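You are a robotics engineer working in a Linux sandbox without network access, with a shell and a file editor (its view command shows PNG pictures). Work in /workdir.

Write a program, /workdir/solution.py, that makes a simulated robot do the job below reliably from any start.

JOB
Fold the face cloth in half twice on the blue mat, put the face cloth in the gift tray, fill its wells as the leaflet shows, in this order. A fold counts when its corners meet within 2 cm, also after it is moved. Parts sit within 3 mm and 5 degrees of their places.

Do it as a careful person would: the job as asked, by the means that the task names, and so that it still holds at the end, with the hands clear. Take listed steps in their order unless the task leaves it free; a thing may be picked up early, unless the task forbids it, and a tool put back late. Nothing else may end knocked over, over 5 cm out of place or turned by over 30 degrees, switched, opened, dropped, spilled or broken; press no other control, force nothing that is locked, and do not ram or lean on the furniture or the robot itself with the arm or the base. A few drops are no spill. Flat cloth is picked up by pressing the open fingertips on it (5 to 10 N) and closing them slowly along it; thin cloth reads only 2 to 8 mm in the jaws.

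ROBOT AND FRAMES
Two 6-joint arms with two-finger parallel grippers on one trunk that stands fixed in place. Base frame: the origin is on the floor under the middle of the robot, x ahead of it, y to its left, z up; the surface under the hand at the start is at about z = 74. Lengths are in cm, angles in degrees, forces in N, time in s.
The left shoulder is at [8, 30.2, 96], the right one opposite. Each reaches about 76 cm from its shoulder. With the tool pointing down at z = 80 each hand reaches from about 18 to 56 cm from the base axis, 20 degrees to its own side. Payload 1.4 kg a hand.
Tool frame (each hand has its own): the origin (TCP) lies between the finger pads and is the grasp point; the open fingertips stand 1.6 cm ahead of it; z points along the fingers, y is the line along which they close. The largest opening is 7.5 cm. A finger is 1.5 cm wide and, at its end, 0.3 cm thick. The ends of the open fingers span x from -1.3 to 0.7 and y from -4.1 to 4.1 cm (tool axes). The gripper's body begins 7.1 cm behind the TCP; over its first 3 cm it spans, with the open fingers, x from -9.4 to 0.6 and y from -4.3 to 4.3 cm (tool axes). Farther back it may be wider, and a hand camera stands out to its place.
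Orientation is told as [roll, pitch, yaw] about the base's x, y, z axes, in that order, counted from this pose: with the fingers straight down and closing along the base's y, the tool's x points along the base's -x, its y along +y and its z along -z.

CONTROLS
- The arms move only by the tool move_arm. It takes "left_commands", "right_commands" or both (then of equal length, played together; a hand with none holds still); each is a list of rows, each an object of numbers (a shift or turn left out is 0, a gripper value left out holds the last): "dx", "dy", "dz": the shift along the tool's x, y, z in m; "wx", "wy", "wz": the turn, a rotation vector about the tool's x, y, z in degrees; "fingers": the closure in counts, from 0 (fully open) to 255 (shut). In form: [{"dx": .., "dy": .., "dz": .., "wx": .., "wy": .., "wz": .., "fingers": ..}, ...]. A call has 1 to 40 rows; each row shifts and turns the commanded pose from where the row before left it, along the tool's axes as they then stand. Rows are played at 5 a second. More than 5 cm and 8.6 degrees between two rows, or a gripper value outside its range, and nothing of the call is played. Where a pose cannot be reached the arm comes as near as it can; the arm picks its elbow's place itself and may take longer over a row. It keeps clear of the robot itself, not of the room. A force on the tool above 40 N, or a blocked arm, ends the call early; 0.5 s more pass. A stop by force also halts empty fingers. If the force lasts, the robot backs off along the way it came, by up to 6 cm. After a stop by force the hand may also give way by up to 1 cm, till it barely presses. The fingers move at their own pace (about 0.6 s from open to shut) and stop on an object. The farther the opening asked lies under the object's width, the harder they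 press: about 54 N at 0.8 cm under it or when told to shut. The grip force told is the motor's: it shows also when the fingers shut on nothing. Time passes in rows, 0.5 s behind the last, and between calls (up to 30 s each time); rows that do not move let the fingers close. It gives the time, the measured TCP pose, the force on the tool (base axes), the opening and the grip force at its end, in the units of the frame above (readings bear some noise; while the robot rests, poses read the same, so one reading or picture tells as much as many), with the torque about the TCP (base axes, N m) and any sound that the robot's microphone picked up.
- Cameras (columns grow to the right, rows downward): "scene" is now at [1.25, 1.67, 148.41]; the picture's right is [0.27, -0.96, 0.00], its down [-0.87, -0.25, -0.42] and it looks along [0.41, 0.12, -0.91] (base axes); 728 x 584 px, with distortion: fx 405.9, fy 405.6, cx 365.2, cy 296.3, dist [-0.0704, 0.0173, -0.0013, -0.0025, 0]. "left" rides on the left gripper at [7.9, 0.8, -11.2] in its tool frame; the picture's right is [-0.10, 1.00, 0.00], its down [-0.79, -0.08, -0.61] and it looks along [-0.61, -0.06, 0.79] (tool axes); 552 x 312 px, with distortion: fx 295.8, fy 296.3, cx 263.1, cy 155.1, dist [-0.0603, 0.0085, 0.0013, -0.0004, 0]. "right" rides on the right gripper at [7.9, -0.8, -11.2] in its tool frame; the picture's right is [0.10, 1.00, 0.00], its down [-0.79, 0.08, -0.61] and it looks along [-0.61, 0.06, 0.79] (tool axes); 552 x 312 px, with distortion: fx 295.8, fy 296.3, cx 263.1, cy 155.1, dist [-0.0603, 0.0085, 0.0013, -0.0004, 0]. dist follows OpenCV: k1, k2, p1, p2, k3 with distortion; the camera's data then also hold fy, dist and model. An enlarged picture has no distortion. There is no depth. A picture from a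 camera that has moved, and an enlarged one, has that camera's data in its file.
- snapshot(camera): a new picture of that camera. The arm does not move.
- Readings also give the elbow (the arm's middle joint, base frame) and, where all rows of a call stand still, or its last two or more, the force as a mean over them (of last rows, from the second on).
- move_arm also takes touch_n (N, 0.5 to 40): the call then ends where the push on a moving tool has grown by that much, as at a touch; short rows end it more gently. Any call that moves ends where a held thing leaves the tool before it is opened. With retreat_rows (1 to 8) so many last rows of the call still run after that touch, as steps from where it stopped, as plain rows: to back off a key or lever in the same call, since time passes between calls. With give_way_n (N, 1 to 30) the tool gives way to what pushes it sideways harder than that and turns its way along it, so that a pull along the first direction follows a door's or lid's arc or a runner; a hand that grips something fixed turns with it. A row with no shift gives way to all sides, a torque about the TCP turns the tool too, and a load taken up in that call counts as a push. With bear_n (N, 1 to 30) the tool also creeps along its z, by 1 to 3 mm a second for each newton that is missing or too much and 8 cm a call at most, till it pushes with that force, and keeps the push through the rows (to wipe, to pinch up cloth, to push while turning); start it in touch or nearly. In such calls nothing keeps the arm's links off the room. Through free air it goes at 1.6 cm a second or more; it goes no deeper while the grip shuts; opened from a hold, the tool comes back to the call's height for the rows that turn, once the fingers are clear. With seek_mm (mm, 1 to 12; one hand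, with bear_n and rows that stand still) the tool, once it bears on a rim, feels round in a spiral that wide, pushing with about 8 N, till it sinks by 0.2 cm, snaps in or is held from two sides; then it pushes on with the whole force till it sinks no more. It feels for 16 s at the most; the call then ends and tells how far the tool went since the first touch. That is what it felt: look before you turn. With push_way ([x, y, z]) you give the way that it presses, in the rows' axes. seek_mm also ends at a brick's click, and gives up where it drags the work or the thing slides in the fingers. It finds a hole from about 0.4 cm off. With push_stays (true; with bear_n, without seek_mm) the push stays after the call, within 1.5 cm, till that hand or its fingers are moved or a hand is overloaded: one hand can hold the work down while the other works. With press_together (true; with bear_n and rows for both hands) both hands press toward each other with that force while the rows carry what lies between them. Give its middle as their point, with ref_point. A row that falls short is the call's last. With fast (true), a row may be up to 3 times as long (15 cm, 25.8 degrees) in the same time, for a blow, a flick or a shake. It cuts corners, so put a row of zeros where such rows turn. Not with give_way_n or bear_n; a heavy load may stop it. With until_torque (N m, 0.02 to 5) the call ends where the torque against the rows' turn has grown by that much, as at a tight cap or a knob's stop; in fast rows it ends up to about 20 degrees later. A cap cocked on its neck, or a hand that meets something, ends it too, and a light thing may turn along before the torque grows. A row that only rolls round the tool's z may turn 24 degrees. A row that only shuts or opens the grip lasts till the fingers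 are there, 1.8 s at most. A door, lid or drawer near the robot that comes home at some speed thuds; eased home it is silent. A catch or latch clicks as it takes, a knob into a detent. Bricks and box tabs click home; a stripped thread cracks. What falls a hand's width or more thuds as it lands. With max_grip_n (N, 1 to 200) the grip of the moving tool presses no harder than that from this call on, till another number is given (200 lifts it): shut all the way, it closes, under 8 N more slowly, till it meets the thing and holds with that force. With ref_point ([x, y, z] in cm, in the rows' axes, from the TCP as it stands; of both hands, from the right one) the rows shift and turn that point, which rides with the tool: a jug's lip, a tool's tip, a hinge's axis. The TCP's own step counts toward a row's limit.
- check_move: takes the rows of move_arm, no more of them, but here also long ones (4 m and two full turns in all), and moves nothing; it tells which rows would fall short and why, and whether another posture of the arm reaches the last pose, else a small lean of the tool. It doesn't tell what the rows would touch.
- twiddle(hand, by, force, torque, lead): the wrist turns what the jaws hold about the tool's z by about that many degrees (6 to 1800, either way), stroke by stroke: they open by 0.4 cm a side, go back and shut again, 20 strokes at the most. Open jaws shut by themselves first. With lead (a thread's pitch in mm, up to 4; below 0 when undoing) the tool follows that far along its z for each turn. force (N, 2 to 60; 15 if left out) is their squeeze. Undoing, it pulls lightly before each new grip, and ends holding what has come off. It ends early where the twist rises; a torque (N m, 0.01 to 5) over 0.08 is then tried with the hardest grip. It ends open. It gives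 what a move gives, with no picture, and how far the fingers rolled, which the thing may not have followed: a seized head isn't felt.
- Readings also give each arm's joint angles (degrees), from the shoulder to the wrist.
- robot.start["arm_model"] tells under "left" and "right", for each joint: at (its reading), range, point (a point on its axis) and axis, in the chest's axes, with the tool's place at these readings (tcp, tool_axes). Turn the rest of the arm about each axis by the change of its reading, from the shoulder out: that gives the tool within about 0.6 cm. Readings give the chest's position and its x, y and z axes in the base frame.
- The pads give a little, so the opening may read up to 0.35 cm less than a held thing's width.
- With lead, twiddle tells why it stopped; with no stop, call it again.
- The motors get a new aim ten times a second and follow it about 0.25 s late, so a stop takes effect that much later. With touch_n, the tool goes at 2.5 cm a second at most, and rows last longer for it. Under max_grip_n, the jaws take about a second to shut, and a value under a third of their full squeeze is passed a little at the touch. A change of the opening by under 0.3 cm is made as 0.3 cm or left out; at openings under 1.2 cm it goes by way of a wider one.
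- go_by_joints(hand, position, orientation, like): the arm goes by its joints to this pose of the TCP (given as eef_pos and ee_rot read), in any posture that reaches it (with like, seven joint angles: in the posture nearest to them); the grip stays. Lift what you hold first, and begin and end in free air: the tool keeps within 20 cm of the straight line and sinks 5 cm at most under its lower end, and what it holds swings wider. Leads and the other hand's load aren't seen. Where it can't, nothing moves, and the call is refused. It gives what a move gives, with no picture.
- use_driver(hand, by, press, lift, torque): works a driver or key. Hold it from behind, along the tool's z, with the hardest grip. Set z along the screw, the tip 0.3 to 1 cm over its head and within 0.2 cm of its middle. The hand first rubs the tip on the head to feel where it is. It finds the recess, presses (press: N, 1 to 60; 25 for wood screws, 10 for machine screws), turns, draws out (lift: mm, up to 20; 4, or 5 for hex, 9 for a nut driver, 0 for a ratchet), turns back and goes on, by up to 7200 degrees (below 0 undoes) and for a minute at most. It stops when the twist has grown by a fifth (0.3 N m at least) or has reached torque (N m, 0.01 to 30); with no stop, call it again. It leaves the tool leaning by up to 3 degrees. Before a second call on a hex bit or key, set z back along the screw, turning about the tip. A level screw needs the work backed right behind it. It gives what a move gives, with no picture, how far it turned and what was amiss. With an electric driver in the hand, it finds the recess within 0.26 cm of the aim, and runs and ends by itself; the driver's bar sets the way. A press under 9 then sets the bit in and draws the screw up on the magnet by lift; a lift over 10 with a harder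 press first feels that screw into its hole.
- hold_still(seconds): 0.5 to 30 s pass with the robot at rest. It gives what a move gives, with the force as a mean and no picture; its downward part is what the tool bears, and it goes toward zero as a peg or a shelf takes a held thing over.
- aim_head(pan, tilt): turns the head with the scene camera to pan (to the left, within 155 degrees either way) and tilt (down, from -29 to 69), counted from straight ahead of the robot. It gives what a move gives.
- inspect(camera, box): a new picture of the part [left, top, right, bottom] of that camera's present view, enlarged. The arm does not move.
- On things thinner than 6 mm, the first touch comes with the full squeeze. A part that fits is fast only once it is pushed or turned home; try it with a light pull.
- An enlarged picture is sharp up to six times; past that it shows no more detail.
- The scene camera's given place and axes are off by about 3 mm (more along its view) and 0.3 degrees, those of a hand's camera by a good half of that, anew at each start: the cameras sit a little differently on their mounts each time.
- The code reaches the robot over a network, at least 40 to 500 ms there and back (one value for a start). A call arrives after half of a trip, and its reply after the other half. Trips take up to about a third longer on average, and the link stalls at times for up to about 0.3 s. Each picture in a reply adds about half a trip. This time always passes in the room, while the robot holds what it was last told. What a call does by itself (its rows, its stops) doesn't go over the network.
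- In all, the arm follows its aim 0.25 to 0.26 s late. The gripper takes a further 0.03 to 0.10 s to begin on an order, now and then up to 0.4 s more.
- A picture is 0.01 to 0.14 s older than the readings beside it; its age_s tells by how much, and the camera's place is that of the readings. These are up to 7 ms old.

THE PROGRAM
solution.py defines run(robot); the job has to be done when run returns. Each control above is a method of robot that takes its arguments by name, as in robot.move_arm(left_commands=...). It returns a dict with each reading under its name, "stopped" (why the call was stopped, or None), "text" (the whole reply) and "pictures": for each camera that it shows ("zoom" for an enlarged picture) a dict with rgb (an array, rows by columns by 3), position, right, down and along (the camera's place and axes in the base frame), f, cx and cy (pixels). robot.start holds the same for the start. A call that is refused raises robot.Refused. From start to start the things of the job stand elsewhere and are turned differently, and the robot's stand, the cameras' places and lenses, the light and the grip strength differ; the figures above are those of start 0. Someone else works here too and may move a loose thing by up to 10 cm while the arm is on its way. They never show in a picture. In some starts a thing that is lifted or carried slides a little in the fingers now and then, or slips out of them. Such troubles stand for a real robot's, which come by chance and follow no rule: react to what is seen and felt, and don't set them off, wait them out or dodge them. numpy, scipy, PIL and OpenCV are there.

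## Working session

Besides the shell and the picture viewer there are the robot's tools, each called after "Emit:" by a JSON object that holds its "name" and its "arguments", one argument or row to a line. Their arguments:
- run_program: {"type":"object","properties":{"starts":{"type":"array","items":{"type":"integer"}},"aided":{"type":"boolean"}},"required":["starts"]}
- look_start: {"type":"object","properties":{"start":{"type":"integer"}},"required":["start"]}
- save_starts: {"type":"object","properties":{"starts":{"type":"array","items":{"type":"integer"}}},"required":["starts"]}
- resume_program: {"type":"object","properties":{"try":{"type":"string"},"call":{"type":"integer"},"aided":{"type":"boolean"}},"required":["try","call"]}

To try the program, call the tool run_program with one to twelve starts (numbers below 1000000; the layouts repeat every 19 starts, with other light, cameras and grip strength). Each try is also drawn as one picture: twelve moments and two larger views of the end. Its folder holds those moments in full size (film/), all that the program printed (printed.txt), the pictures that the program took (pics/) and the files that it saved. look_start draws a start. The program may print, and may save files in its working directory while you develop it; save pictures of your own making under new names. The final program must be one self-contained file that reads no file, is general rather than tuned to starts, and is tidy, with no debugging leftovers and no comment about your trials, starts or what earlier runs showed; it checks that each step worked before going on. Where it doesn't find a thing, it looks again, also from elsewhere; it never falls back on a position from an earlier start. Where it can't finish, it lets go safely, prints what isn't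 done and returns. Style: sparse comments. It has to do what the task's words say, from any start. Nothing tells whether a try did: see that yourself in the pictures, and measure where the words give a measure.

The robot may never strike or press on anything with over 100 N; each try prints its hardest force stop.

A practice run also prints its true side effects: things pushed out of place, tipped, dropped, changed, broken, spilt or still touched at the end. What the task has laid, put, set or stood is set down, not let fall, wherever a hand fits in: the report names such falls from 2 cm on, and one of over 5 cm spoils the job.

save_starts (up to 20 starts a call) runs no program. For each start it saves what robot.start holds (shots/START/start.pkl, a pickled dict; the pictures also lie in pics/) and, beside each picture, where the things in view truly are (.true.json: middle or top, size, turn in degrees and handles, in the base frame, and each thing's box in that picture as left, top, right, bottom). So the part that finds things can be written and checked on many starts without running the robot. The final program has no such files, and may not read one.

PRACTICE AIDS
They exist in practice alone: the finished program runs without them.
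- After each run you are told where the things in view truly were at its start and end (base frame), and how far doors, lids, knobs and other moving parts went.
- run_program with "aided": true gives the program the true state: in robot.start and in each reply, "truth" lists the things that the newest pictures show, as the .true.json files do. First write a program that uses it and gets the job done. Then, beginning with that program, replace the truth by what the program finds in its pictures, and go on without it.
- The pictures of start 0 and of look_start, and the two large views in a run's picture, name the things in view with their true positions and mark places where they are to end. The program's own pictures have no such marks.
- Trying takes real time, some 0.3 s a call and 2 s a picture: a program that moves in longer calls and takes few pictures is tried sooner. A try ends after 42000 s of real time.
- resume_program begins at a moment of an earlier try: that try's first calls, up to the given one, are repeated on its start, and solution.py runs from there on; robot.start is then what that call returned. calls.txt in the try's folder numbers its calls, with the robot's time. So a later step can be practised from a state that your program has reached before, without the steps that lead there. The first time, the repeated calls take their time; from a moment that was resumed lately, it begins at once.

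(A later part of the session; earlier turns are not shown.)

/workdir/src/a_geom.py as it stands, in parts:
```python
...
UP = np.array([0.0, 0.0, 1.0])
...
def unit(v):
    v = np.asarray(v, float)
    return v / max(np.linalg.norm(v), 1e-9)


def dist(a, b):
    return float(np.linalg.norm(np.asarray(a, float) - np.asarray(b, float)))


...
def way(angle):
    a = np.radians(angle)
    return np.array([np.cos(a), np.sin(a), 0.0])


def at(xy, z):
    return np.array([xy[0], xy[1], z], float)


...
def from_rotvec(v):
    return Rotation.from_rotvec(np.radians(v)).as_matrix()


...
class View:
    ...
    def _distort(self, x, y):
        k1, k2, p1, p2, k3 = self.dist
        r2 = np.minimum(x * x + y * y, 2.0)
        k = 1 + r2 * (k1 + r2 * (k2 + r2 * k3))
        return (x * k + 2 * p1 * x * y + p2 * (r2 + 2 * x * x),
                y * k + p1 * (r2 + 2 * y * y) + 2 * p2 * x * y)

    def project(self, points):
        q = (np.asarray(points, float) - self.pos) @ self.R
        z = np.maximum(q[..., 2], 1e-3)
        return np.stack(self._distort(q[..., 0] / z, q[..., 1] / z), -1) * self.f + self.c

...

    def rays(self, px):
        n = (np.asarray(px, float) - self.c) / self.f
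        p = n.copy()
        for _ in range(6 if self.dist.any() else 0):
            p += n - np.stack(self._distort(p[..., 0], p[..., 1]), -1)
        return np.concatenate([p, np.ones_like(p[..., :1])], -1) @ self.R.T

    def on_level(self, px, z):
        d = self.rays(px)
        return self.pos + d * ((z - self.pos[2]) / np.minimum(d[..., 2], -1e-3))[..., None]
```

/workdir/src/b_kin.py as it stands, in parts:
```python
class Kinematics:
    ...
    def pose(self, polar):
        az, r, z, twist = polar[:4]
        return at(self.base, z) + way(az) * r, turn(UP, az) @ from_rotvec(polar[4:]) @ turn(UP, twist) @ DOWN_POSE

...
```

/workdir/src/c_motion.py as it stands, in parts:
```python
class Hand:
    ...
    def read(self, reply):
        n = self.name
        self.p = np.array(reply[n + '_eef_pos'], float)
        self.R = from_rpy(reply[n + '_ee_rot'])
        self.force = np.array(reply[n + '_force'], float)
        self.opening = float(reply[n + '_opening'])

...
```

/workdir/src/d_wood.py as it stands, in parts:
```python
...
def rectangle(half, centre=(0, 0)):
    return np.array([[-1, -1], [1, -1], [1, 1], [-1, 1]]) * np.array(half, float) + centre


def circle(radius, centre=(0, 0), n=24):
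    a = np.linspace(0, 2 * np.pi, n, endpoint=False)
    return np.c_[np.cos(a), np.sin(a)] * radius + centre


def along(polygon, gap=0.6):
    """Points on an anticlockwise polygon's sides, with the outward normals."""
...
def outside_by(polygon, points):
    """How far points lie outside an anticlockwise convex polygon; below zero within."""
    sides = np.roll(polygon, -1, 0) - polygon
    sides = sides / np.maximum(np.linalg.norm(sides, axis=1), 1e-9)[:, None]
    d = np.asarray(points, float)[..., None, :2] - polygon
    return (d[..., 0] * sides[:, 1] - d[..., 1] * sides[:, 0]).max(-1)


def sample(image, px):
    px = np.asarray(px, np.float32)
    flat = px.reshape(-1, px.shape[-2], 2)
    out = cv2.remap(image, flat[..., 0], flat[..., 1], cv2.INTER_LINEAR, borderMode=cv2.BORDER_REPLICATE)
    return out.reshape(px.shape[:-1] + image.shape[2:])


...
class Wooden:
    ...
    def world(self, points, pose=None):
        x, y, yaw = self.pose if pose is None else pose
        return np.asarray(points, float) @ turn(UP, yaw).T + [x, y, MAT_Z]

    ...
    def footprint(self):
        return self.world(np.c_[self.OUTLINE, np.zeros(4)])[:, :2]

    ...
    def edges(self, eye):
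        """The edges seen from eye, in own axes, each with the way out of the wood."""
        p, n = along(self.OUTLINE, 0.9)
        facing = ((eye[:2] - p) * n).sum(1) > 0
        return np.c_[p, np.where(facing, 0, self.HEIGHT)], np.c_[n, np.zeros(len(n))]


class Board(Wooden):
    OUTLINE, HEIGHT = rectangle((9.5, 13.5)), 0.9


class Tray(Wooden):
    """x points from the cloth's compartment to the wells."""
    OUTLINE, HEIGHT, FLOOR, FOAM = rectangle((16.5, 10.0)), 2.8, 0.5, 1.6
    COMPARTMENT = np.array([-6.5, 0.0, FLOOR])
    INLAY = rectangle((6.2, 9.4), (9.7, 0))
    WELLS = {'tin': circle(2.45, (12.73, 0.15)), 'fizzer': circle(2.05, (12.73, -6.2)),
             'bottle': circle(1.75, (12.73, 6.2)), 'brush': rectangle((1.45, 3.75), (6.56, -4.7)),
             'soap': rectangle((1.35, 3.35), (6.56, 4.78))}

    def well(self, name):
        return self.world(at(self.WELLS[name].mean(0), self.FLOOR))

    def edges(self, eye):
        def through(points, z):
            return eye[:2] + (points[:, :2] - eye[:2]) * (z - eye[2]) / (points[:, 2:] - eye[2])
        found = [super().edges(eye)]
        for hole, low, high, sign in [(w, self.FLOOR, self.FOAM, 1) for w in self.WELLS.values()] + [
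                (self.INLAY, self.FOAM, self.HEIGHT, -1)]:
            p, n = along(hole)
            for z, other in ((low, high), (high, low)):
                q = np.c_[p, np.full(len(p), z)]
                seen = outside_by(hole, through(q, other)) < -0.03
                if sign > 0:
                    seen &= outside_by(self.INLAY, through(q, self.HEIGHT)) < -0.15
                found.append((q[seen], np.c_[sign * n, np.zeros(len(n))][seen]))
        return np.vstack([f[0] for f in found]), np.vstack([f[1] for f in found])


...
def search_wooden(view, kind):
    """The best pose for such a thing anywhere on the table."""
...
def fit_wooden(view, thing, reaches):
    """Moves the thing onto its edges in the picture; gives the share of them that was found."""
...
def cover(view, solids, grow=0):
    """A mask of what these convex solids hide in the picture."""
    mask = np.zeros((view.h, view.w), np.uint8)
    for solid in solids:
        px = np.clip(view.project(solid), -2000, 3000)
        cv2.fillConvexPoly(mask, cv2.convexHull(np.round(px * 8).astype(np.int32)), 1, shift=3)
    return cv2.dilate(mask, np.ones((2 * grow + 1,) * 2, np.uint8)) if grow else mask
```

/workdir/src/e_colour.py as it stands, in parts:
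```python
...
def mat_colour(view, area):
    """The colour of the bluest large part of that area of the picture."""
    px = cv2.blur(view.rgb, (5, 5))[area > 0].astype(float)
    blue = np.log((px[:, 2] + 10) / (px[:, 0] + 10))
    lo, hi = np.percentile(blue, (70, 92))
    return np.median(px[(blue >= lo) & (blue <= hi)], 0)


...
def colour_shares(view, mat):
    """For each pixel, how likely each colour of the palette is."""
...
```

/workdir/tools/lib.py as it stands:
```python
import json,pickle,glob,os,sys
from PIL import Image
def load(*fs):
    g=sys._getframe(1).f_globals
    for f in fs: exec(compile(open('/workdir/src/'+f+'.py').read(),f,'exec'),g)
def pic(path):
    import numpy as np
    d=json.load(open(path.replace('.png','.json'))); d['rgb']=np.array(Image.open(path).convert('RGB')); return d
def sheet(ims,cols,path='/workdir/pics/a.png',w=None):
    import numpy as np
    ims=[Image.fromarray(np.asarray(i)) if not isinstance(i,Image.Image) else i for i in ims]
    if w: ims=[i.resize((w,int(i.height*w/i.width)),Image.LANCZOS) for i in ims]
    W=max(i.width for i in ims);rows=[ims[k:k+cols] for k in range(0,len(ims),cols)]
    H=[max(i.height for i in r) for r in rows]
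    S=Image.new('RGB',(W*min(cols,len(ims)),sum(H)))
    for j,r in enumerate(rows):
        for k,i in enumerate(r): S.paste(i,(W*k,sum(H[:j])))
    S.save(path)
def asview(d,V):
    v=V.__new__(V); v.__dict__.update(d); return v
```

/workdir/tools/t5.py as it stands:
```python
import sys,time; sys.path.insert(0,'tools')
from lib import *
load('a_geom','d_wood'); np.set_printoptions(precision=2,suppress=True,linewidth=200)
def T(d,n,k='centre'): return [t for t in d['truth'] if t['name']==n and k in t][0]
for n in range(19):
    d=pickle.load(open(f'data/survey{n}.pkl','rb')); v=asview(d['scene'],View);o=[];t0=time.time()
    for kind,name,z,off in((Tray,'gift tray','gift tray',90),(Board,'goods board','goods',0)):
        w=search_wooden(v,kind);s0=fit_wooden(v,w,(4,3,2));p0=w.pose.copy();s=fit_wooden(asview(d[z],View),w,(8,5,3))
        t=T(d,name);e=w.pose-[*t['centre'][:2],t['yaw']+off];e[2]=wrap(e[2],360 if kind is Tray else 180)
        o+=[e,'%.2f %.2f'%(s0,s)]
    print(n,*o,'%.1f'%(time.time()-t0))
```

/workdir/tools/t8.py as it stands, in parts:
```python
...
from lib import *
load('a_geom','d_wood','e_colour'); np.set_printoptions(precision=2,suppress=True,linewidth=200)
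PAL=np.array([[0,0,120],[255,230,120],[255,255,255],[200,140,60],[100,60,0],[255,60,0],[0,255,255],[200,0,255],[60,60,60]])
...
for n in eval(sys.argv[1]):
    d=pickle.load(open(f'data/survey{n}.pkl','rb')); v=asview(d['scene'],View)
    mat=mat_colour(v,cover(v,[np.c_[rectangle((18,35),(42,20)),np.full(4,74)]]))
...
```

View /workdir/pics/a.png

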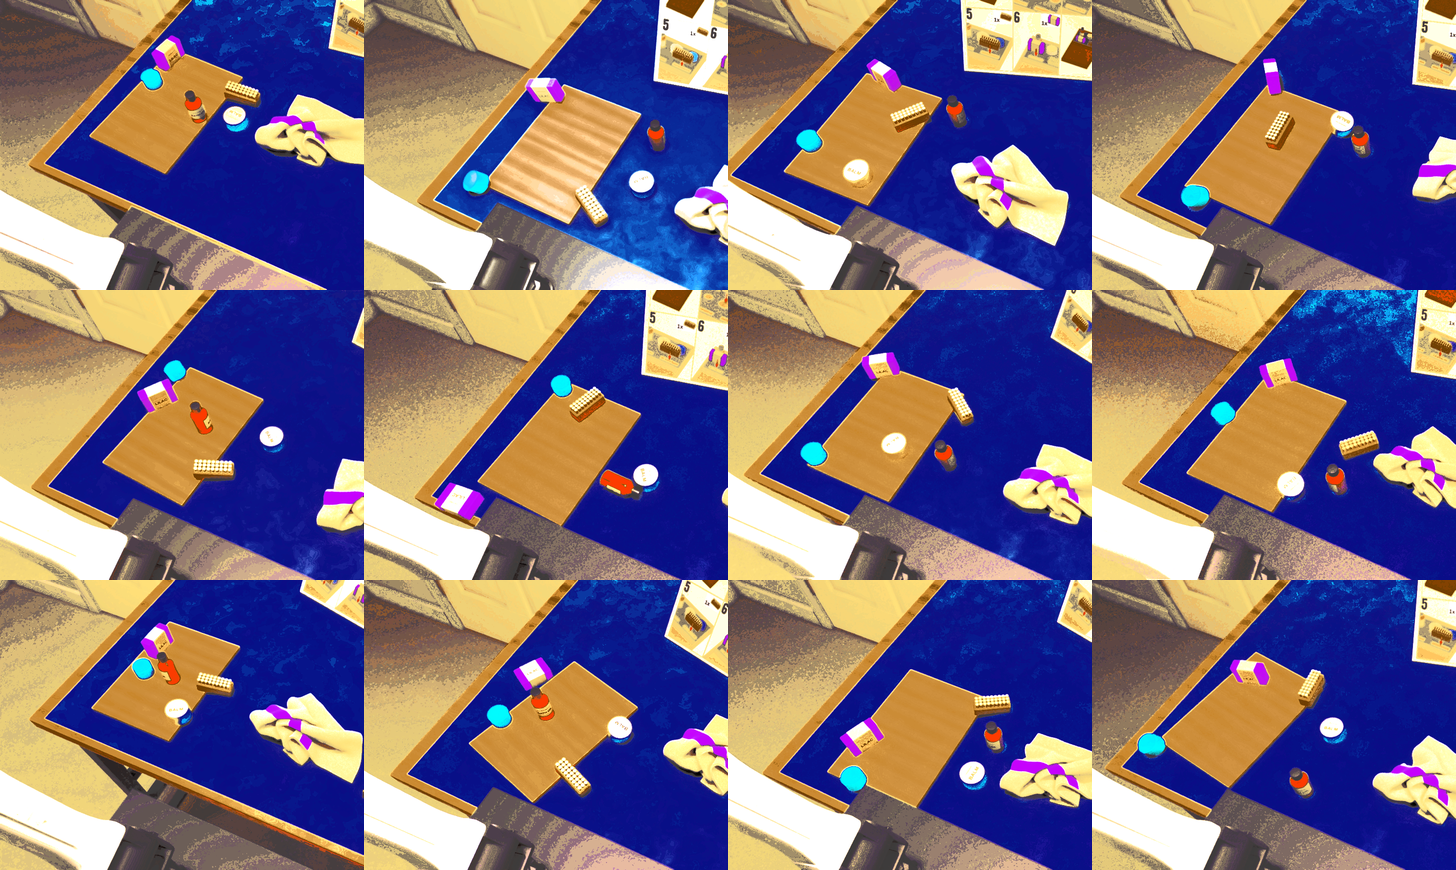

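```bash
cd /workdir && cat > src/f_goods.py <<'E'


class Good:
    """A thing to be packed: its edges and the colours of its skin, about its middle, with z up."""

    def __init__(self, name, size, cue, rests):
        self.name, self.size, self.cue = name, np.array(size, float), cue
        self.round = size[0] == size[1]
        self.rests = [from_rotvec(r) for r in rests]
        self.edges, self.skin = [], []

    def rim(self, radius, z, below, above):
        """A ring between two faces, each given by the slope of its normal."""
        for a in np.linspace(0, 360, int(14 * radius), endpoint=False):
            normals = [way(a) * np.cos(np.radians(s)) + UP * np.sin(np.radians(s)) for s in (below, above)]
            self.edges.append((way(a) * radius + UP * z, way(a + 90), *normals, np.zeros(3)))

    def barrel(self, radius, low, high, colours):
        for a in range(0, 360, 15):
            for z in np.linspace(low, high, int((high - low) / 0.6) + 2)[1:-1]:
                self.edges.append((way(a) * radius + UP * z, UP, way(a - 7.5), way(a + 7.5), np.ones(3)))
                if a % 30 == 0:
                    self.skin.append((way(a) * radius + UP * z, way(a), colours))

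    def disc(self, radius, z, colours):
        for p in np.vstack([circle(0.8 * radius, n=12), circle(0.4 * radius, n=6)]):
            self.skin.append((at(p, z), UP * np.sign(z), colours))

    def line(self, a, b, one, other):
        a, b = np.array(a, float), np.array(b, float)
        n = int(dist(a, b) / 0.5)
        self.edges += [(a + (b - a) * (i + 0.5) / n, unit(b - a), one, other, np.zeros(3)) for i in range(n)]

    def block(self, half, lift, colours):
        axes, half = np.eye(3), np.array(half, float)
        for i in range(3):
            u, v, w = (axes[(i + k) % 3] for k in range(3))
            for s in (-1, 1):
                for t in (-1, 1):
                    mid = (s * v + t * w) * (half - 0.03) + UP * lift
                    self.line(mid - u * (half - 0.2), mid + u * (half - 0.2), s * v, t * w)
                for a in np.linspace(-1, 1, int(half @ v / 0.45) + 1):
                    for b in np.linspace(-1, 1, int(half @ w / 0.45) + 1):
                        p = s * u * half + (a * v + b * w) * (half - 0.4) + UP * lift
                        self.skin.append((p, s * u, colours(p, s * u)))

    def done(self):
        self.points, self.tangents, self.one, self.other, smooth = np.array(self.edges, np.float32).swapaxes(0, 1)
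        self.smooth = smooth[:, 0] > 0
        self.spots, self.normals = (np.array([s[k] for s in self.skin], np.float32) for k in (0, 1))
        self.paints = {c: np.array([s[2] == c for s in self.skin]) for c in {s[2] for s in self.skin} if c}
        self.hull = np.vstack([self.points[~self.smooth], self.spots])
        return self


def make_goods():
    """The goods, in the leaflet's order."""
    upright, on_side, over = (0, 0, 0), (90, 0, 0), (180, 0, 0)
    tin = Good('tin', (4.6, 4.6, 2.8), 'white cream', (upright, on_side, over))
    tin.rim(2.27, 1.37, 0, 90), tin.rim(2.27, -1.37, -90, 0), tin.rim(2.08, 1.4, 90, 90)
    tin.barrel(2.3, -1.4, 1.4, ''), tin.disc(2.1, 1.4, 'white cream'), tin.disc(2.1, -1.4, '')

    fizzer = Good('fizzer', (3.8, 3.8, 3.2), 'cyan', (upright, on_side))
    fizzer.rim(1.84, 1.52, 0, 90), fizzer.rim(1.84, -1.52, -90, 0)
    fizzer.barrel(1.9, -1.6, 1.6, 'cyan'), fizzer.disc(1.7, 1.6, 'cyan white'), fizzer.disc(1.7, -1.6, 'cyan white')

    bottle = Good('bottle', (3.2, 3.2, 7.6), 'amber', (upright, on_side))
    bottle.rim(1.57, -3.77, -90, 0), bottle.rim(1.57, 1.4, 0, 0), bottle.rim(1.0, 3.77, 0, 90), bottle.rim(1.02, 2.3, 0, 0)
    bottle.barrel(1.6, -3.8, 1.5, 'amber cream'), bottle.barrel(1.02, 2.3, 3.8, 'black')
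    bottle.disc(1.0, 3.8, 'black'), bottle.disc(1.5, -3.8, 'amber')
    bottle.skin += [(way(a) * 1.45 + UP * z, way(a) + 0.4 * UP, 'amber') for a in range(0, 360, 20) for z in (1.0, 1.6)]

    soap = Good('soap', (6.4, 2.4, 4.6), 'purple', (upright, on_side, (0, 90, 0)))
    soap.block((3.2, 1.2, 2.3), 0, lambda p, n: 'cream white' if abs(p[0]) < 1.7 else 'purple')
    for x in (-1.7, 1.7):
        for s in (-1, 1):
            soap.line((x, s * 1.2, -2.2), (x, s * 1.2, 2.2), [0, s, 0], [0, s, 0])
            soap.line((x, -1.1, s * 2.3), (x, 1.1, s * 2.3), s * UP, s * UP)

    brush = Good('brush', (7.2, 2.6, 3.5), 'bristles', (upright, on_side, over))
    brush.block((3.6, 1.3, 1.15), -0.6, lambda p, n: '' if n[2] > 0 else 'brown wood')
    brush.skin += [((0.76 * i, 0.76 * j, 1.75), UP, 'tips') for i in range(-4, 5) for j in (-1, 0, 1)]
    return [g.done() for g in (tin, fizzer, bottle, brush, soap)]


class Sight:
    """A picture made ready for matching the goods."""

    def __init__(self, view, mat, near, hidden=None, sharpest=22.0):
        scale = view.f[0] / dist(view.pos, near)
        self.view = view.scaled(min(1.0, sharpest / scale))
        self.scale = min(scale, sharpest)
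        self.open = np.ones((self.view.h, self.view.w), np.float32)
        if hidden is not None:
            self.open -= cv2.resize(hidden, (self.view.w, self.view.h), interpolation=cv2.INTER_NEAREST)
        self.open[[0, -1]] = self.open[:, [0, -1]] = 0
        self.maps = colour_shares(self.view, mat)
        light = cv2.GaussianBlur(np.log(self.view.rgb.astype(np.float32) + 25), (0, 0), 0.9)
        gy, gx = np.gradient(light, axis=(0, 1))
        power = (gx * gx + gy * gy).sum(-1) + 0.035 ** 2
        self.maps['slant'] = np.dstack([(gx * gx - gy * gy).sum(-1) / power, 2 * (gx * gy).sum(-1) / power])
        grey = light.mean(-1)
        spots = self.soften(grey, 0.1) - self.soften(grey, 0.35)
        self.maps['tips'] = np.clip(spots / 0.12, -0.5, 1) * np.minimum(1, self.get('white cream', 0) + 0.3)
        self.maps['bristles'] = np.clip(self.soften(np.minimum(abs(spots), 0.15), 0.4) / 0.1, 0, 1) ** 2

    def soften(self, image, blur):
        return cv2.GaussianBlur(image, (0, 0), max(0.3, blur * self.scale))

    def get(self, names, blur):
        if (names, blur) not in self.maps:
            image = self.soften(sum(self.maps[n] for n in names.split()), blur)
            self.maps[names, blur] = image * np.hypot(1, 0.75 * blur * self.scale) if names == 'slant' else np.minimum(image, 1)
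        return self.maps[names, blur]

    def match(self, good, places, axes, blur):
        """How well the edges and the colours agree, for each of these poses."""
        axes, places = np.asarray(axes, np.float32), np.asarray(places, np.float32)[:, None]
        eye = (self.view.pos.astype(np.float32) - places) @ axes
        back = axes.swapaxes(1, 2)
        a, b = (((eye - good.points) * n).sum(-1) > 0 for n in (good.one, good.other))
        px = self.view.project(good.points @ back + places)
        t = self.view.project((good.points + 0.1 * good.tangents) @ back + places) - px
        weight = np.where(good.smooth, a ^ b, a | b) * sample(self.open, px)
        slant = sample(self.get('slant', blur), px)
        agree = -(slant[..., 0] * (t[..., 0] ** 2 - t[..., 1] ** 2) + slant[..., 1] * 2 * t[..., 0] * t[..., 1])
        agree = np.tanh(1.5 * agree / ((t * t).sum(-1) + 0.1))
        edges = (agree * weight).sum(1) / (weight.sum(1) + 3)
        px = self.view.project(good.spots @ back + places)
        facing = np.clip(((eye - good.spots) * good.normals).sum(-1) / np.linalg.norm(eye, axis=-1), 0, 0.5)
        facing, total, count = facing * sample(self.open, px), 0, 0
        for paint, which in good.paints.items():
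            total += (sample(self.get(paint, blur / 2), px[:, which]) * facing[:, which]).sum(1)
            count += facing[:, which].sum(1)
        return edges, (total + 0.3) / (count + 1.5)

    def score(self, good, places, axes, blur):
        edges, colours = self.match(good, places, axes, blur)
        return edges + 0.6 * colours


def climb(score, x, spread, blurs, count=160):
    """Finds the best x nearby: random trials, drawn ever closer round the best ones."""
    dice, x, spread = np.random.default_rng(0), np.array(x, float), np.array(spread, float)
    shape = np.diag(spread ** 2)
    for blur in blurs:
        trials = np.vstack([x, dice.multivariate_normal(x, shape, count)])
        best = trials[np.argsort(-score(trials, blur))[:count // 8]]
        weights = np.linspace(1, 0.2, len(best))
        shape = 0.3 * shape + 0.7 * np.cov((best - x).T, aweights=weights) + 0.25 * np.outer(best[0] - x, best[0] - x)
        x = np.average(best, 0, weights)
    return x, float(score(x[None], blurs[-1])[0])


class Found:
    """A good as it was seen."""

    def __init__(self, good, p, R, score):
        self.good, self.p, self.R, self.score = good, p, R, score

    def solid(self):
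        return self.good.hull @ self.R.T + self.p


def resting(good, rest, x, board):
    """Poses from rows of (x, y, yaw, two tilts), let down on the mat and the board, and how unlikely each is."""
    axes = from_rotvec(x[:, 2:3] * UP) @ rest
    places = np.c_[x[:, :2], np.full(len(x), MAT_Z)]
    outline = board.footprint()
    off = outside_by(outline, places)
    tilt = np.c_[x[:, 3:], np.zeros(len(x))]
    hull = good.hull @ axes.swapaxes(1, 2)
    edge = (off > -0.3) & (outside_by(outline, hull + places[:, None]).min(1) < 0.3)
    axes = from_rotvec(tilt * edge[:, None]) @ axes
    hull = good.hull @ axes.swapaxes(1, 2)
    on_mat = -hull[..., 2].min(1)
    on_board = np.where(outside_by(outline, hull + places[:, None]) < 0, board.HEIGHT - hull[..., 2], 0).max(1)
    places[:, 2] += np.maximum(on_mat, on_board)
    gap = np.where(edge & (off > 0.3), np.minimum(abs(on_mat - on_board), np.linalg.norm(tilt, axis=1) / 10 + (on_board > on_mat)), 0)
    return places, axes, 0.08 * gap + 1e-3 * np.linalg.norm(tilt, axis=1)


def settle_fit(sights, good, rest, x, board, spread, blurs):
    def score(x, blur):
        places, axes, odd = resting(good, rest, x, board)
        return np.mean([s.score(good, places, axes, blur) for s in sights], 0) - odd
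    x, value = climb(score, x, spread, blurs)
    places, axes, _ = resting(good, rest, x[None], board)
    found = Found(good, places[0], axes[0], value)
    found.rest, found.x = rest, x
    return found


def seek_good(sight, good, board, allowed, count=5):
    """The likeliest poses of a good in the picture, best first."""
    cue = sight.get(good.cue, 0.9) - 0.7 * sight.get(good.cue, 3.0)
    rows, cols = np.nonzero((cue == ndi.maximum_filter(cue, int(3 * sight.scale))) & (cue > 0.03) & (sight.open > 0))
    peaks = sight.view.on_level(np.c_[cols, rows], MAT_Z + 2.8)
    order = np.argsort(-cue[rows, cols])
    seeds = []
    for peak in peaks[order][allowed(peaks[order])][:count]:
        for k, rest in enumerate(good.rests):
            upright = abs(rest[2, 2]) > 0.9
            yaws = [0] if good.round and upright else np.arange(0, 180 if good.name in ('soap', 'fizzer') or upright else 360, 15)
            steps = np.arange(-1.8, 1.9, 0.6)
            x = np.stack(np.meshgrid(peak[0] + steps, peak[1] + steps, yaws, 0, 0), -1).reshape(-1, 5)
            places, axes, _ = resting(good, rest, x, board)
            value = sight.score(good, places, axes, 0.3)
            seeds.append((value.max(), k, x[value.argmax()]))
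    seeds = sorted(seeds, key=lambda s: -s[0])[:4]
    found = [settle_fit([sight], good, good.rests[k], x, board, (0.4, 0.4, 7, 10, 10), (0.25, 0.2, 0.15, 0.12, 0.08, 0.08))
             for _, k, x in seeds]
    return sorted(found, key=lambda f: -f.score)
E
python3 - <<'E'
s=open('/workdir/src/a_geom.py').read()
s=s.replace('''    def rays(self''','''    def scaled(self, factor):
        view = copy.copy(self)
        view.w, view.h = round(self.w * factor), round(self.h * factor)
        view.rgb = cv2.resize(self.rgb, (view.w, view.h), interpolation=cv2.INTER_AREA)
        ratio = np.array([view.w / self.w, view.h / self.h])
        view.f, view.c = self.f * ratio, (self.c + 0.5) * ratio - 0.5
        return view

    def rays(self''')
s=s.replace('''        return np.stack(self._distort(q[..., 0] / z, q[..., 1] / z), -1) * self.f + self.c''','''        x, y = q[..., 0] / z, q[..., 1] / z
        return np.stack(self._distort(x, y) if self.dist.any() else (x, y), -1) * self.f + self.c''')
open('/workdir/src/a_geom.py','w').write(s)
E
cat > tools/t9.py <<'E'
import sys,time; sys.path.insert(0,'tools')
from lib import *
load('a_geom','d_wood','e_colour','f_goods'); np.set_printoptions(precision=1,suppress=True,linewidth=200)
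def T(d,n,k='centre'): return [t for t in d['truth'] if t['name']==n and k in t][0]
NAMES=dict(tin='balm tin',fizzer='bath fizzer',bottle='bath oil bottle',brush='nail brush',soap='lilac soap')
def draw(im,v,f,col=(255,0,0)):
    g=f.good;eye=(v.pos-f.p)@f.R;a,b=(((eye-g.points)*n).sum(-1)>0 for n in(g.one,g.other));vis=np.where(g.smooth,a^b,a|b)
    for q in v.project(g.points[vis]@f.R.T+f.p): cv2.circle(im,tuple(np.round(q*8).astype(int)),10,col,-1,cv2.LINE_AA,3)
    for c,w in g.paints.items():
        if c=='tips':
            for q in v.project(g.spots[w]@f.R.T+f.p): cv2.circle(im,tuple(np.round(q*8).astype(int)),12,(0,160,0),-1,cv2.LINE_AA,3)
if __name__=='__main__':
  G=make_goods();ims=[]
  for n in eval(sys.argv[1]):
    d=pickle.load(open(f'data/survey{n}.pkl','rb')); v=asview(d['scene'],View);z=asview(d['goods'],View)
    mat=mat_colour(v,cover(v,[np.c_[rectangle((18,35),(42,20)),np.full(4,74)]]))
    bd=search_wooden(v,Board);fit_wooden(z,bd,(8,5,3));off=bd.pose[:2]-T(d,'goods board')['centre'][:2]
    S=Sight(z,mat,at(bd.pose,74));t0=time.time();o=[]
    for g in G:
        F=seek_good(S,g,bd,lambda p:(p[:,0]>12)&(p[:,0]<58)&(p[:,1]<82)&(p[:,1]>24));f=F[0];t=T(d,NAMES[g.name])
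        other=max([x.score for x in F if dist(x.p,f.p)>2 or x.rest is not f.rest]+[0])
        s1=f.score
        if NAMES[g.name] in d:
            zz=asview(d[NAMES[g.name]],View);S2=Sight(zz,mat,f.p)
            f=settle_fit([S2],g,f.rest,f.x,bd,(.2,.2,3,6,6),(.15,.1,.08,.06,.04,.04,.04))
            im=zz.rgb.copy();draw(im,zz,f);h,w=im.shape[:2];r=int(min(h,w)*.34);ims.append(im[h//2-r:h//2+r,w//2-r:w//2+r])
        o.append('%s %s t%d/%d %.2f(%.2f)>%.2f'%(g.name[:2],str((f.p-t['centre']-at(off,0))*10).replace('.',',')[1:-1].replace('  ',' '),np.degrees(np.arccos(min(1,f.R[2,2]))),t['tilt'],s1,other,f.score))
    print(n,' | '.join(o),'%.0fs'%(time.time()-t0))
  sheet(ims[:20],5,w=290)
E
python3 tools/t9.py "(0,13,14,8)"
```

```text
0 ti -2,1 -2,2 -0,  t0/0 1.32(1.10)>1.36 | fi -2,8 -3,8 0,  t0/0 1.23(0.95)>1.28 | bo -1, -1,9 -0,  t0/0 1.16(0.90)>1.20 | br -85,3 85,2 -0,  t89/8 0.88(0.87)>0.12 | so -0,8 -0,7 -0,  t0/0 1.17(0.64)>1.22 10s
13 ti  0,4 -0,8 -0,  t0/0 1.26(0.85)>1.29 | fi -3,9 -1,9 0,  t0/0 1.24(0.94)>1.28 | bo  0,2 -1,2 0,  t89/90 0.91(0.48)>0.99 | br 0,1 0,5 0,5 t0/0 1.13(1.02)>1.17 | so -1,8 -1,8 0,  t89/90 1.33(0.91)>1.36 10s
14 ti -1, -1,6 1,  t17/16 1.26(1.15)>1.29 | fi -1,7 -2,4 0,  t0/0 1.25(0.95)>1.30 | bo -0,6 -0,7 -0,  t0/0 1.15(0.89)>1.14 | br -43,5 73,2 -1,  t89/9 1.08(1.01)>0.97 | so -0,4 0,2 0,  t89/90 1.30(1.09)>1.32 9s
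8 ti -0,9 -1,9 -0,  t0/0 1.18(0.88)>1.05 | fi  0,1 -4,7 0,1 t27/32 1.14(0.95)>0.99 | bo -0,3 -2,5 -0,  t0/0 1.10(0.56)>1.18 | br -1,7 -1,8 -0,4 t8/9 1.14(0.94)>1.15 | so  0,9 -0,2 -0,7 t11/13 1.17(0.83)>1.11 8s
```

View /workdir/pics/a.png

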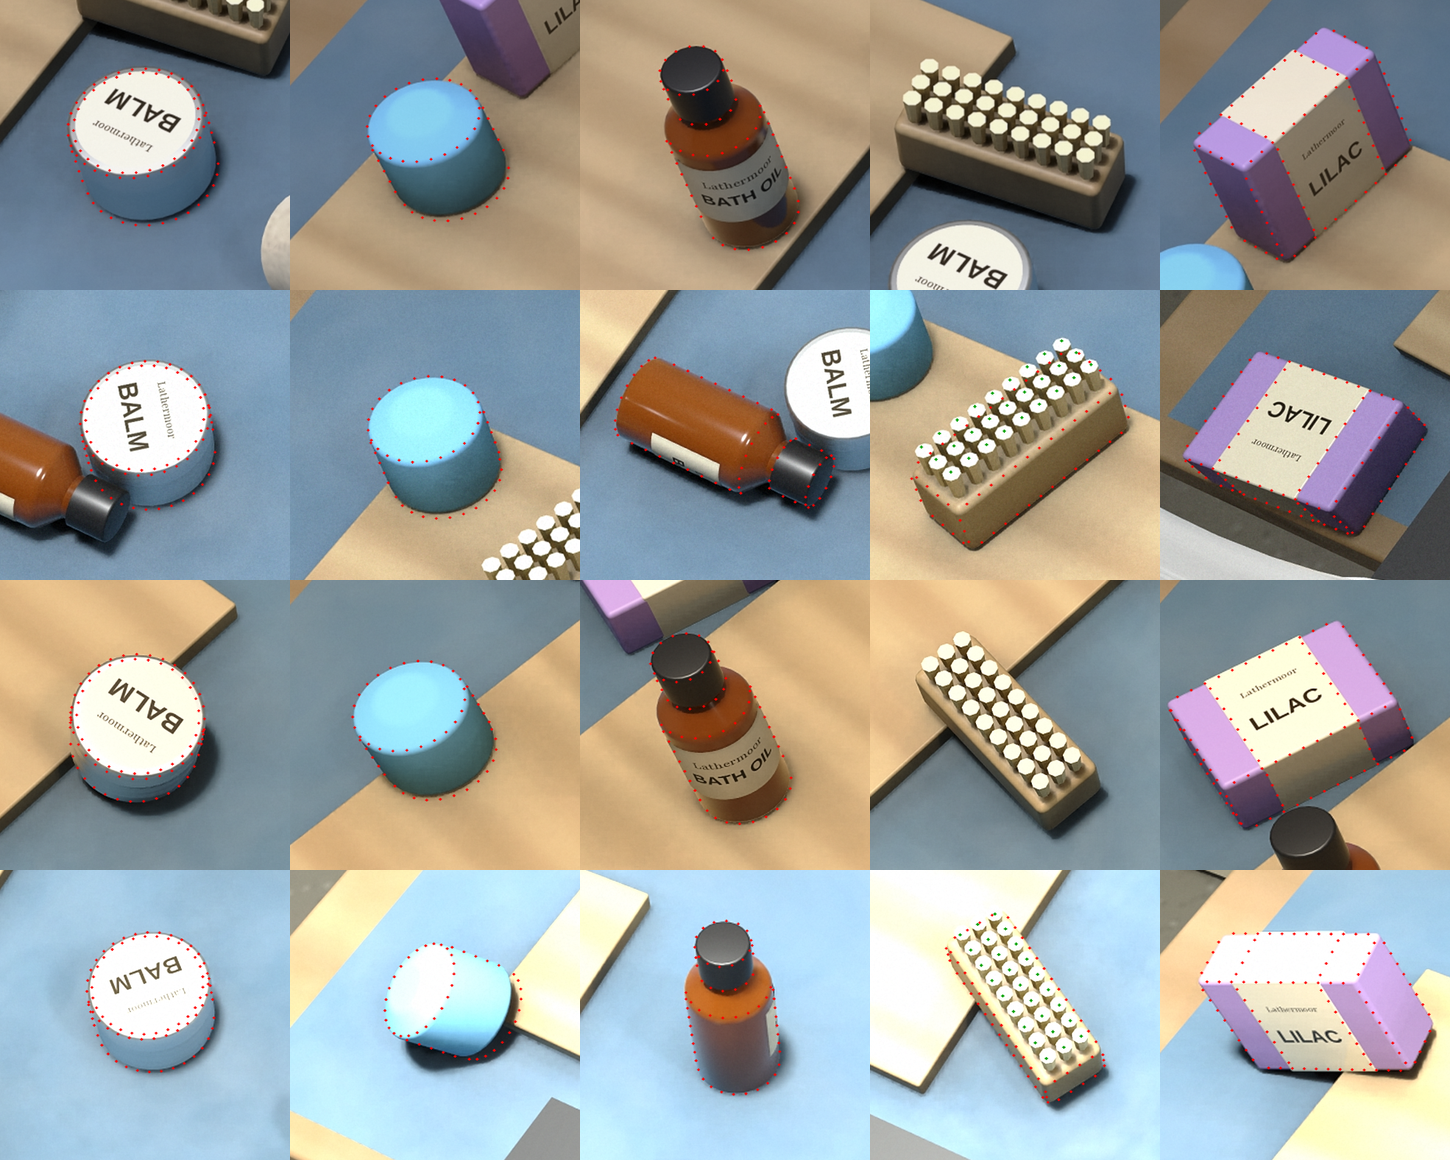

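```bash
cd /workdir && python3 - <<'E'
s=open('/workdir/src/f_goods.py').read()
s=s.replace('''            total += (sample(self.get(paint, blur / 2), px[:, which]) * facing[:, which]).sum(1)
            count += facing[:, which].sum(1)
        return edges, (total + 0.3) / (count + 1.5)''','''            seen = facing[:, which].sum(1) + 1.5
            total += (sample(self.get(paint, blur / 2), px[:, which]) * facing[:, which]).sum(1) / seen
            count += 1 - 1.5 / seen
        return edges, (total + 0.05) / (count + 0.2)''')
s=s.replace('''    return [g.done()''','''    brush.skin += [((0.76 * i, 0.6 * j, 1.2), unit([0, j, 0.3]), 'bristles') for i in range(-4, 5) for j in (-1, 1)]
    return [g.done()''')
open('/workdir/src/f_goods.py','w').write(s)
E
cat > tools/t10.py <<'E'
import sys; sys.path.insert(0,'tools')
exec(open('tools/t9.py').read().split("if __name__")[0])
np.set_printoptions(precision=2)
def tin(p):
    g=Good('tin',(4.6,4.6,2.8),'',[(0,0,0)]);g.rim(p[0],p[1],0,90);g.rim(p[2],p[3],-90,0);g.rim(p[4],1.4,90,90);g.barrel(p[5],-1.4,1.4,'');g.disc(2,1.4,'white cream');return g.done()
def fizzer(p):
    g=Good('fizzer',(3.8,3.8,3.2),'',[(0,0,0)]);g.rim(p[0],p[1],0,90);g.rim(p[0],-p[1],-90,0);g.barrel(p[2],-1.5,1.5,'cyan');return g.done()
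def bottle(p):
    g=Good('bottle',(3.2,3.2,7.6),'',[(0,0,0)]);g.rim(p[0],p[1],-90,0);g.rim(p[2],p[3],0,p[9]*50);g.rim(p[4],p[5],0,90);g.rim(p[4],p[6],0,0);g.barrel(p[7],-3.8,1.3,'amber cream');g.barrel(p[8],2.3,3.8,'black');return g.done()
def brush(p):
    g=Good('brush',(7.2,2.6,3.5),'',[(0,0,0)]);g.block((p[0],p[1],(p[2]-p[3])/2),(p[2]+p[3])/2,lambda p,n:'' if n[2]>0 else 'brown wood')
    g.skin+=[((p[4]*i,p[5]*j,p[6]),UP,'tips') for i in range(-4,5) for j in(-1,0,1)];return g.done()
def soap(p):
    g=Good('soap',(6.4,2.4,4.6),'',[(0,0,0)]);g.block(p[:3],0,lambda q,n:'cream white' if abs(q[0])<1.7 else 'purple')
    for x in(-p[3],p[3]):
        for s in(-1,1): g.line((x,s*1.2,-2.2),(x,s*1.2,2.2),[0,s,0],[0,s,0]);g.line((x,-1.1,s*2.3),(x,1.1,s*2.3),s*UP,s*UP)
    return g.done()
for f,p in((tin,[2.27,1.37,2.27,-1.37,2.08,2.3]),(fizzer,[1.84,1.52,1.9]),(bottle,[1.57,-3.77,1.57,1.4,1.0,3.77,2.3,1.6,1.02,.5]),(brush,[3.6,1.3,.55,-1.75,.76,.76,1.75]),(soap,[3.2,1.2,2.3,1.7])):
    p=np.array(p);D=[];name=NAMES[f.__name__]
    for n in range(19):
        d=pickle.load(open(f'data/survey{n}.pkl','rb'));t=T(d,name)
        if t['tilt']>0 or name not in d: continue
        v=asview(d['scene'],View);mat=mat_colour(v,cover(v,[np.c_[rectangle((18,35),(42,20)),np.full(4,74)]]))
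        bd=search_wooden(v,Board);fit_wooden(asview(d['goods'],View),bd,(8,5,3));c=t['centre']+at(bd.pose[:2]-T(d,'goods board')['centre'][:2],0)
        D.append([Sight(asview(d[name],View),mat,c),c,np.array([0,0,t['yaw']])])
    def sc(g,S,c,x,bl): return S.score(g,c+np.c_[x[:,:2],0*x[:,0]],from_rotvec(x[:,2:]*UP),bl)
    for it in range(4):
        g=f(p)
        for e in D: e[2]=climb(lambda x,bl:sc(g,e[0],e[1],x,bl),e[2],(.15,.15,2),(.1,.06,.04,.04),80)[0]
        tot=lambda g:np.mean([sc(g,S,c,x[None],.04)[0] for S,c,x in D])
        if it==3: break
        for i in range(len(p)):
            c=[p+np.eye(len(p))[i]*k*(.25 if f is brush and i==4 else 1) for k in(-.2,-.12,-.08,-.04,0,.04,.08,.12,.2)];p=max(c,key=lambda q:tot(f(q)))
    X=np.array([e[2][:2] for e in D]);print(name,len(D),p,'%.2f'%tot(g),'bias',X.mean(0),'sd',X.std(0))
E
python3 tools/t10.py
```

```text
balm tin 16 [ 2.19  1.37  2.23 -1.41  2.2   2.22] 1.36 bias [-0.16 -0.16] sd [0.1  0.09]
bath fizzer 11 [1.84 1.32 1.82] 1.28 bias [-0.19 -0.28] sd [0.12 0.1 ]
bath oil bottle 18 [ 1.69 -3.73  1.57  1.12  0.96  3.77  2.3   1.56  0.9   0.46] 1.17 bias [-0.11 -0.11] sd [0.09 0.09]
nail brush 12 [ 3.6   1.3   0.55 -1.71  0.75  0.72  1.83] 1.20 bias [-0.13 -0.11] sd [0.08 0.11]
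lilac soap 14 [3.16 1.2  2.34 1.78] 1.20 bias [-0.17 -0.16] sd [0.11 0.1 ]
```

```bash
cd /workdir && python3 - <<'E'
s=open('/workdir/src/d_wood.py').read()
s=s.replace('''        p, n = along(self.OUTLINE, 0.9)
        facing = ((eye[:2] - p) * n).sum(1) > 0
        return np.c_[p, np.where(facing, 0, self.HEIGHT)], np.c_[n, np.zeros(len(n))]
''','''        p, n = along(self.OUTLINE, self.GAP)
        return np.c_[p, np.full(len(p), self.HEIGHT)], np.c_[n, np.zeros(len(n))]
''')
s=s.replace("OUTLINE, HEIGHT = rectangle((9.5, 13.5)), 0.9","OUTLINE, HEIGHT, GAP = rectangle((9.5, 13.5)), 0.9, 0.4")
s=s.replace("OUTLINE, HEIGHT, FLOOR, FOAM = rectangle((16.5, 10.0)), 2.8, 0.5, 1.6","OUTLINE, HEIGHT, GAP, FLOOR, FOAM = rectangle((16.5, 10.0)), 2.8, 0.8, 0.5, 1.6")
s=s.replace('''        found = [super().edges(eye)]
''','''        p, n = super().edges(eye)
        facing = ((eye - p) * n).sum(1) > 0
        found = [(p, n), (p[facing] * [1, 1, 0], n[facing])]
''')
open('/workdir/src/d_wood.py','w').write(s)
s=open('/workdir/tools/t10.py').read()
s=s.replace("g.rim(p[0],-p[1],-90,0);g.barrel(p[2],-1.5,1.5,'cyan')","g.rim(p[3],p[4],-90,0);g.barrel(p[2],-1.5,1.2,'cyan')").replace("[1.84,1.52,1.9]","[1.84,1.15,1.85,1.84,-1.5]")
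s=s.replace("[2.27,1.37,2.27,-1.37,2.08,2.3]","[2.25,1.33,2.23,-1.37,2.1,2.25]").replace("[1.57,-3.77,1.57,1.4,1.0,3.77,2.3,1.6,1.02,.5]","[1.57,-3.73,1.57,1.15,.96,3.77,2.3,1.56,.96,.5]")
open('/workdir/tools/t10.py','w').write(s)
E
python3 tools/t10.py; python3 tools/t5.py | awk '{s+=$(NF-1); t+=$(NF-2); print $0}' | cut -c1-80 | head -4
```

```text
balm tin 16 [ 2.21  1.41  2.23 -1.41  2.22  2.21] 1.36 bias [0.01 0.2 ] sd [0.1  0.14]
bath fizzer 11 [ 1.84  1.03  1.85  1.88 -1.58] 1.30 bias [0.11 0.26] sd [0.09 0.12]
bath oil bottle 18 [ 1.69 -3.77  1.57  1.11  0.96  3.77  2.26  1.56  0.88  0.5 ] 1.17 bias [0.07 0.24] sd [0.08 0.15]
nail brush 12 [ 3.6   1.3   0.55 -1.67  0.75  0.72  1.83] 1.20 bias [0.04 0.25] sd [0.08 0.17]
lilac soap 14 [3.16 1.2  2.34 1.78] 1.20 bias [0.01 0.21] sd [0.08 0.14]
0 [ 0.03  0.42 -0.23] 0.98 0.98 [-0.22 -0.07  0.08] 0.86 0.64 1.3
1 [ 0.38 -0.23  0.25] 0.96 0.85 [ 0.2  -0.42  0.11] 0.88 0.82 1.1
2 [-0.14 -0.15  0.16] 0.85 0.85 [-0.21 -0.85 -0.1 ] 0.93 0.89 1.1
3 [0.   0.19 0.22] 0.95 0.99 [ 0.11  0.03 -0.1 ] 0.88 0.63 1.3
```

```bash
cd /workdir && cat > /tmp/v.py <<'E'
import sys; sys.path.insert(0,'tools')
from lib import *
load('a_geom','d_wood')
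ims=[]
for n in (21,27,45):
    d=pickle.load(open(f'data/cal{n}.pkl','rb')); v=asview(d['scene'],View);z=asview(d['board'],View)
    bd=search_wooden(v,Board);print(fit_wooden(z,bd,(8,5,3)))
    for c in bd.box()[4:]:
        q=z.project(c).round().astype(int);im=np.pad(z.rgb,((40,40),(40,40),(0,0)))[q[1]:q[1]+80,q[0]:q[0]+80];im=cv2.resize(im,None,fx=4.5,fy=4.5,interpolation=cv2.INTER_CUBIC)
        for h,col in((.9,(255,0,0)),(0,(0,255,0))):
            for p in z.project(bd.world(np.c_[along(bd.OUTLINE,.4)[0],np.full(len(along(bd.OUTLINE,.4)[0]),h)])): cv2.circle(im,tuple(((p-q+40.5)*4.5).astype(int)),1,col,-1)
        ims.append(im)
sheet(ims,4)
E
python3 /tmp/v.py
```

```text
0.868421052631579
0.868421052631579
0.6622807017543859
```

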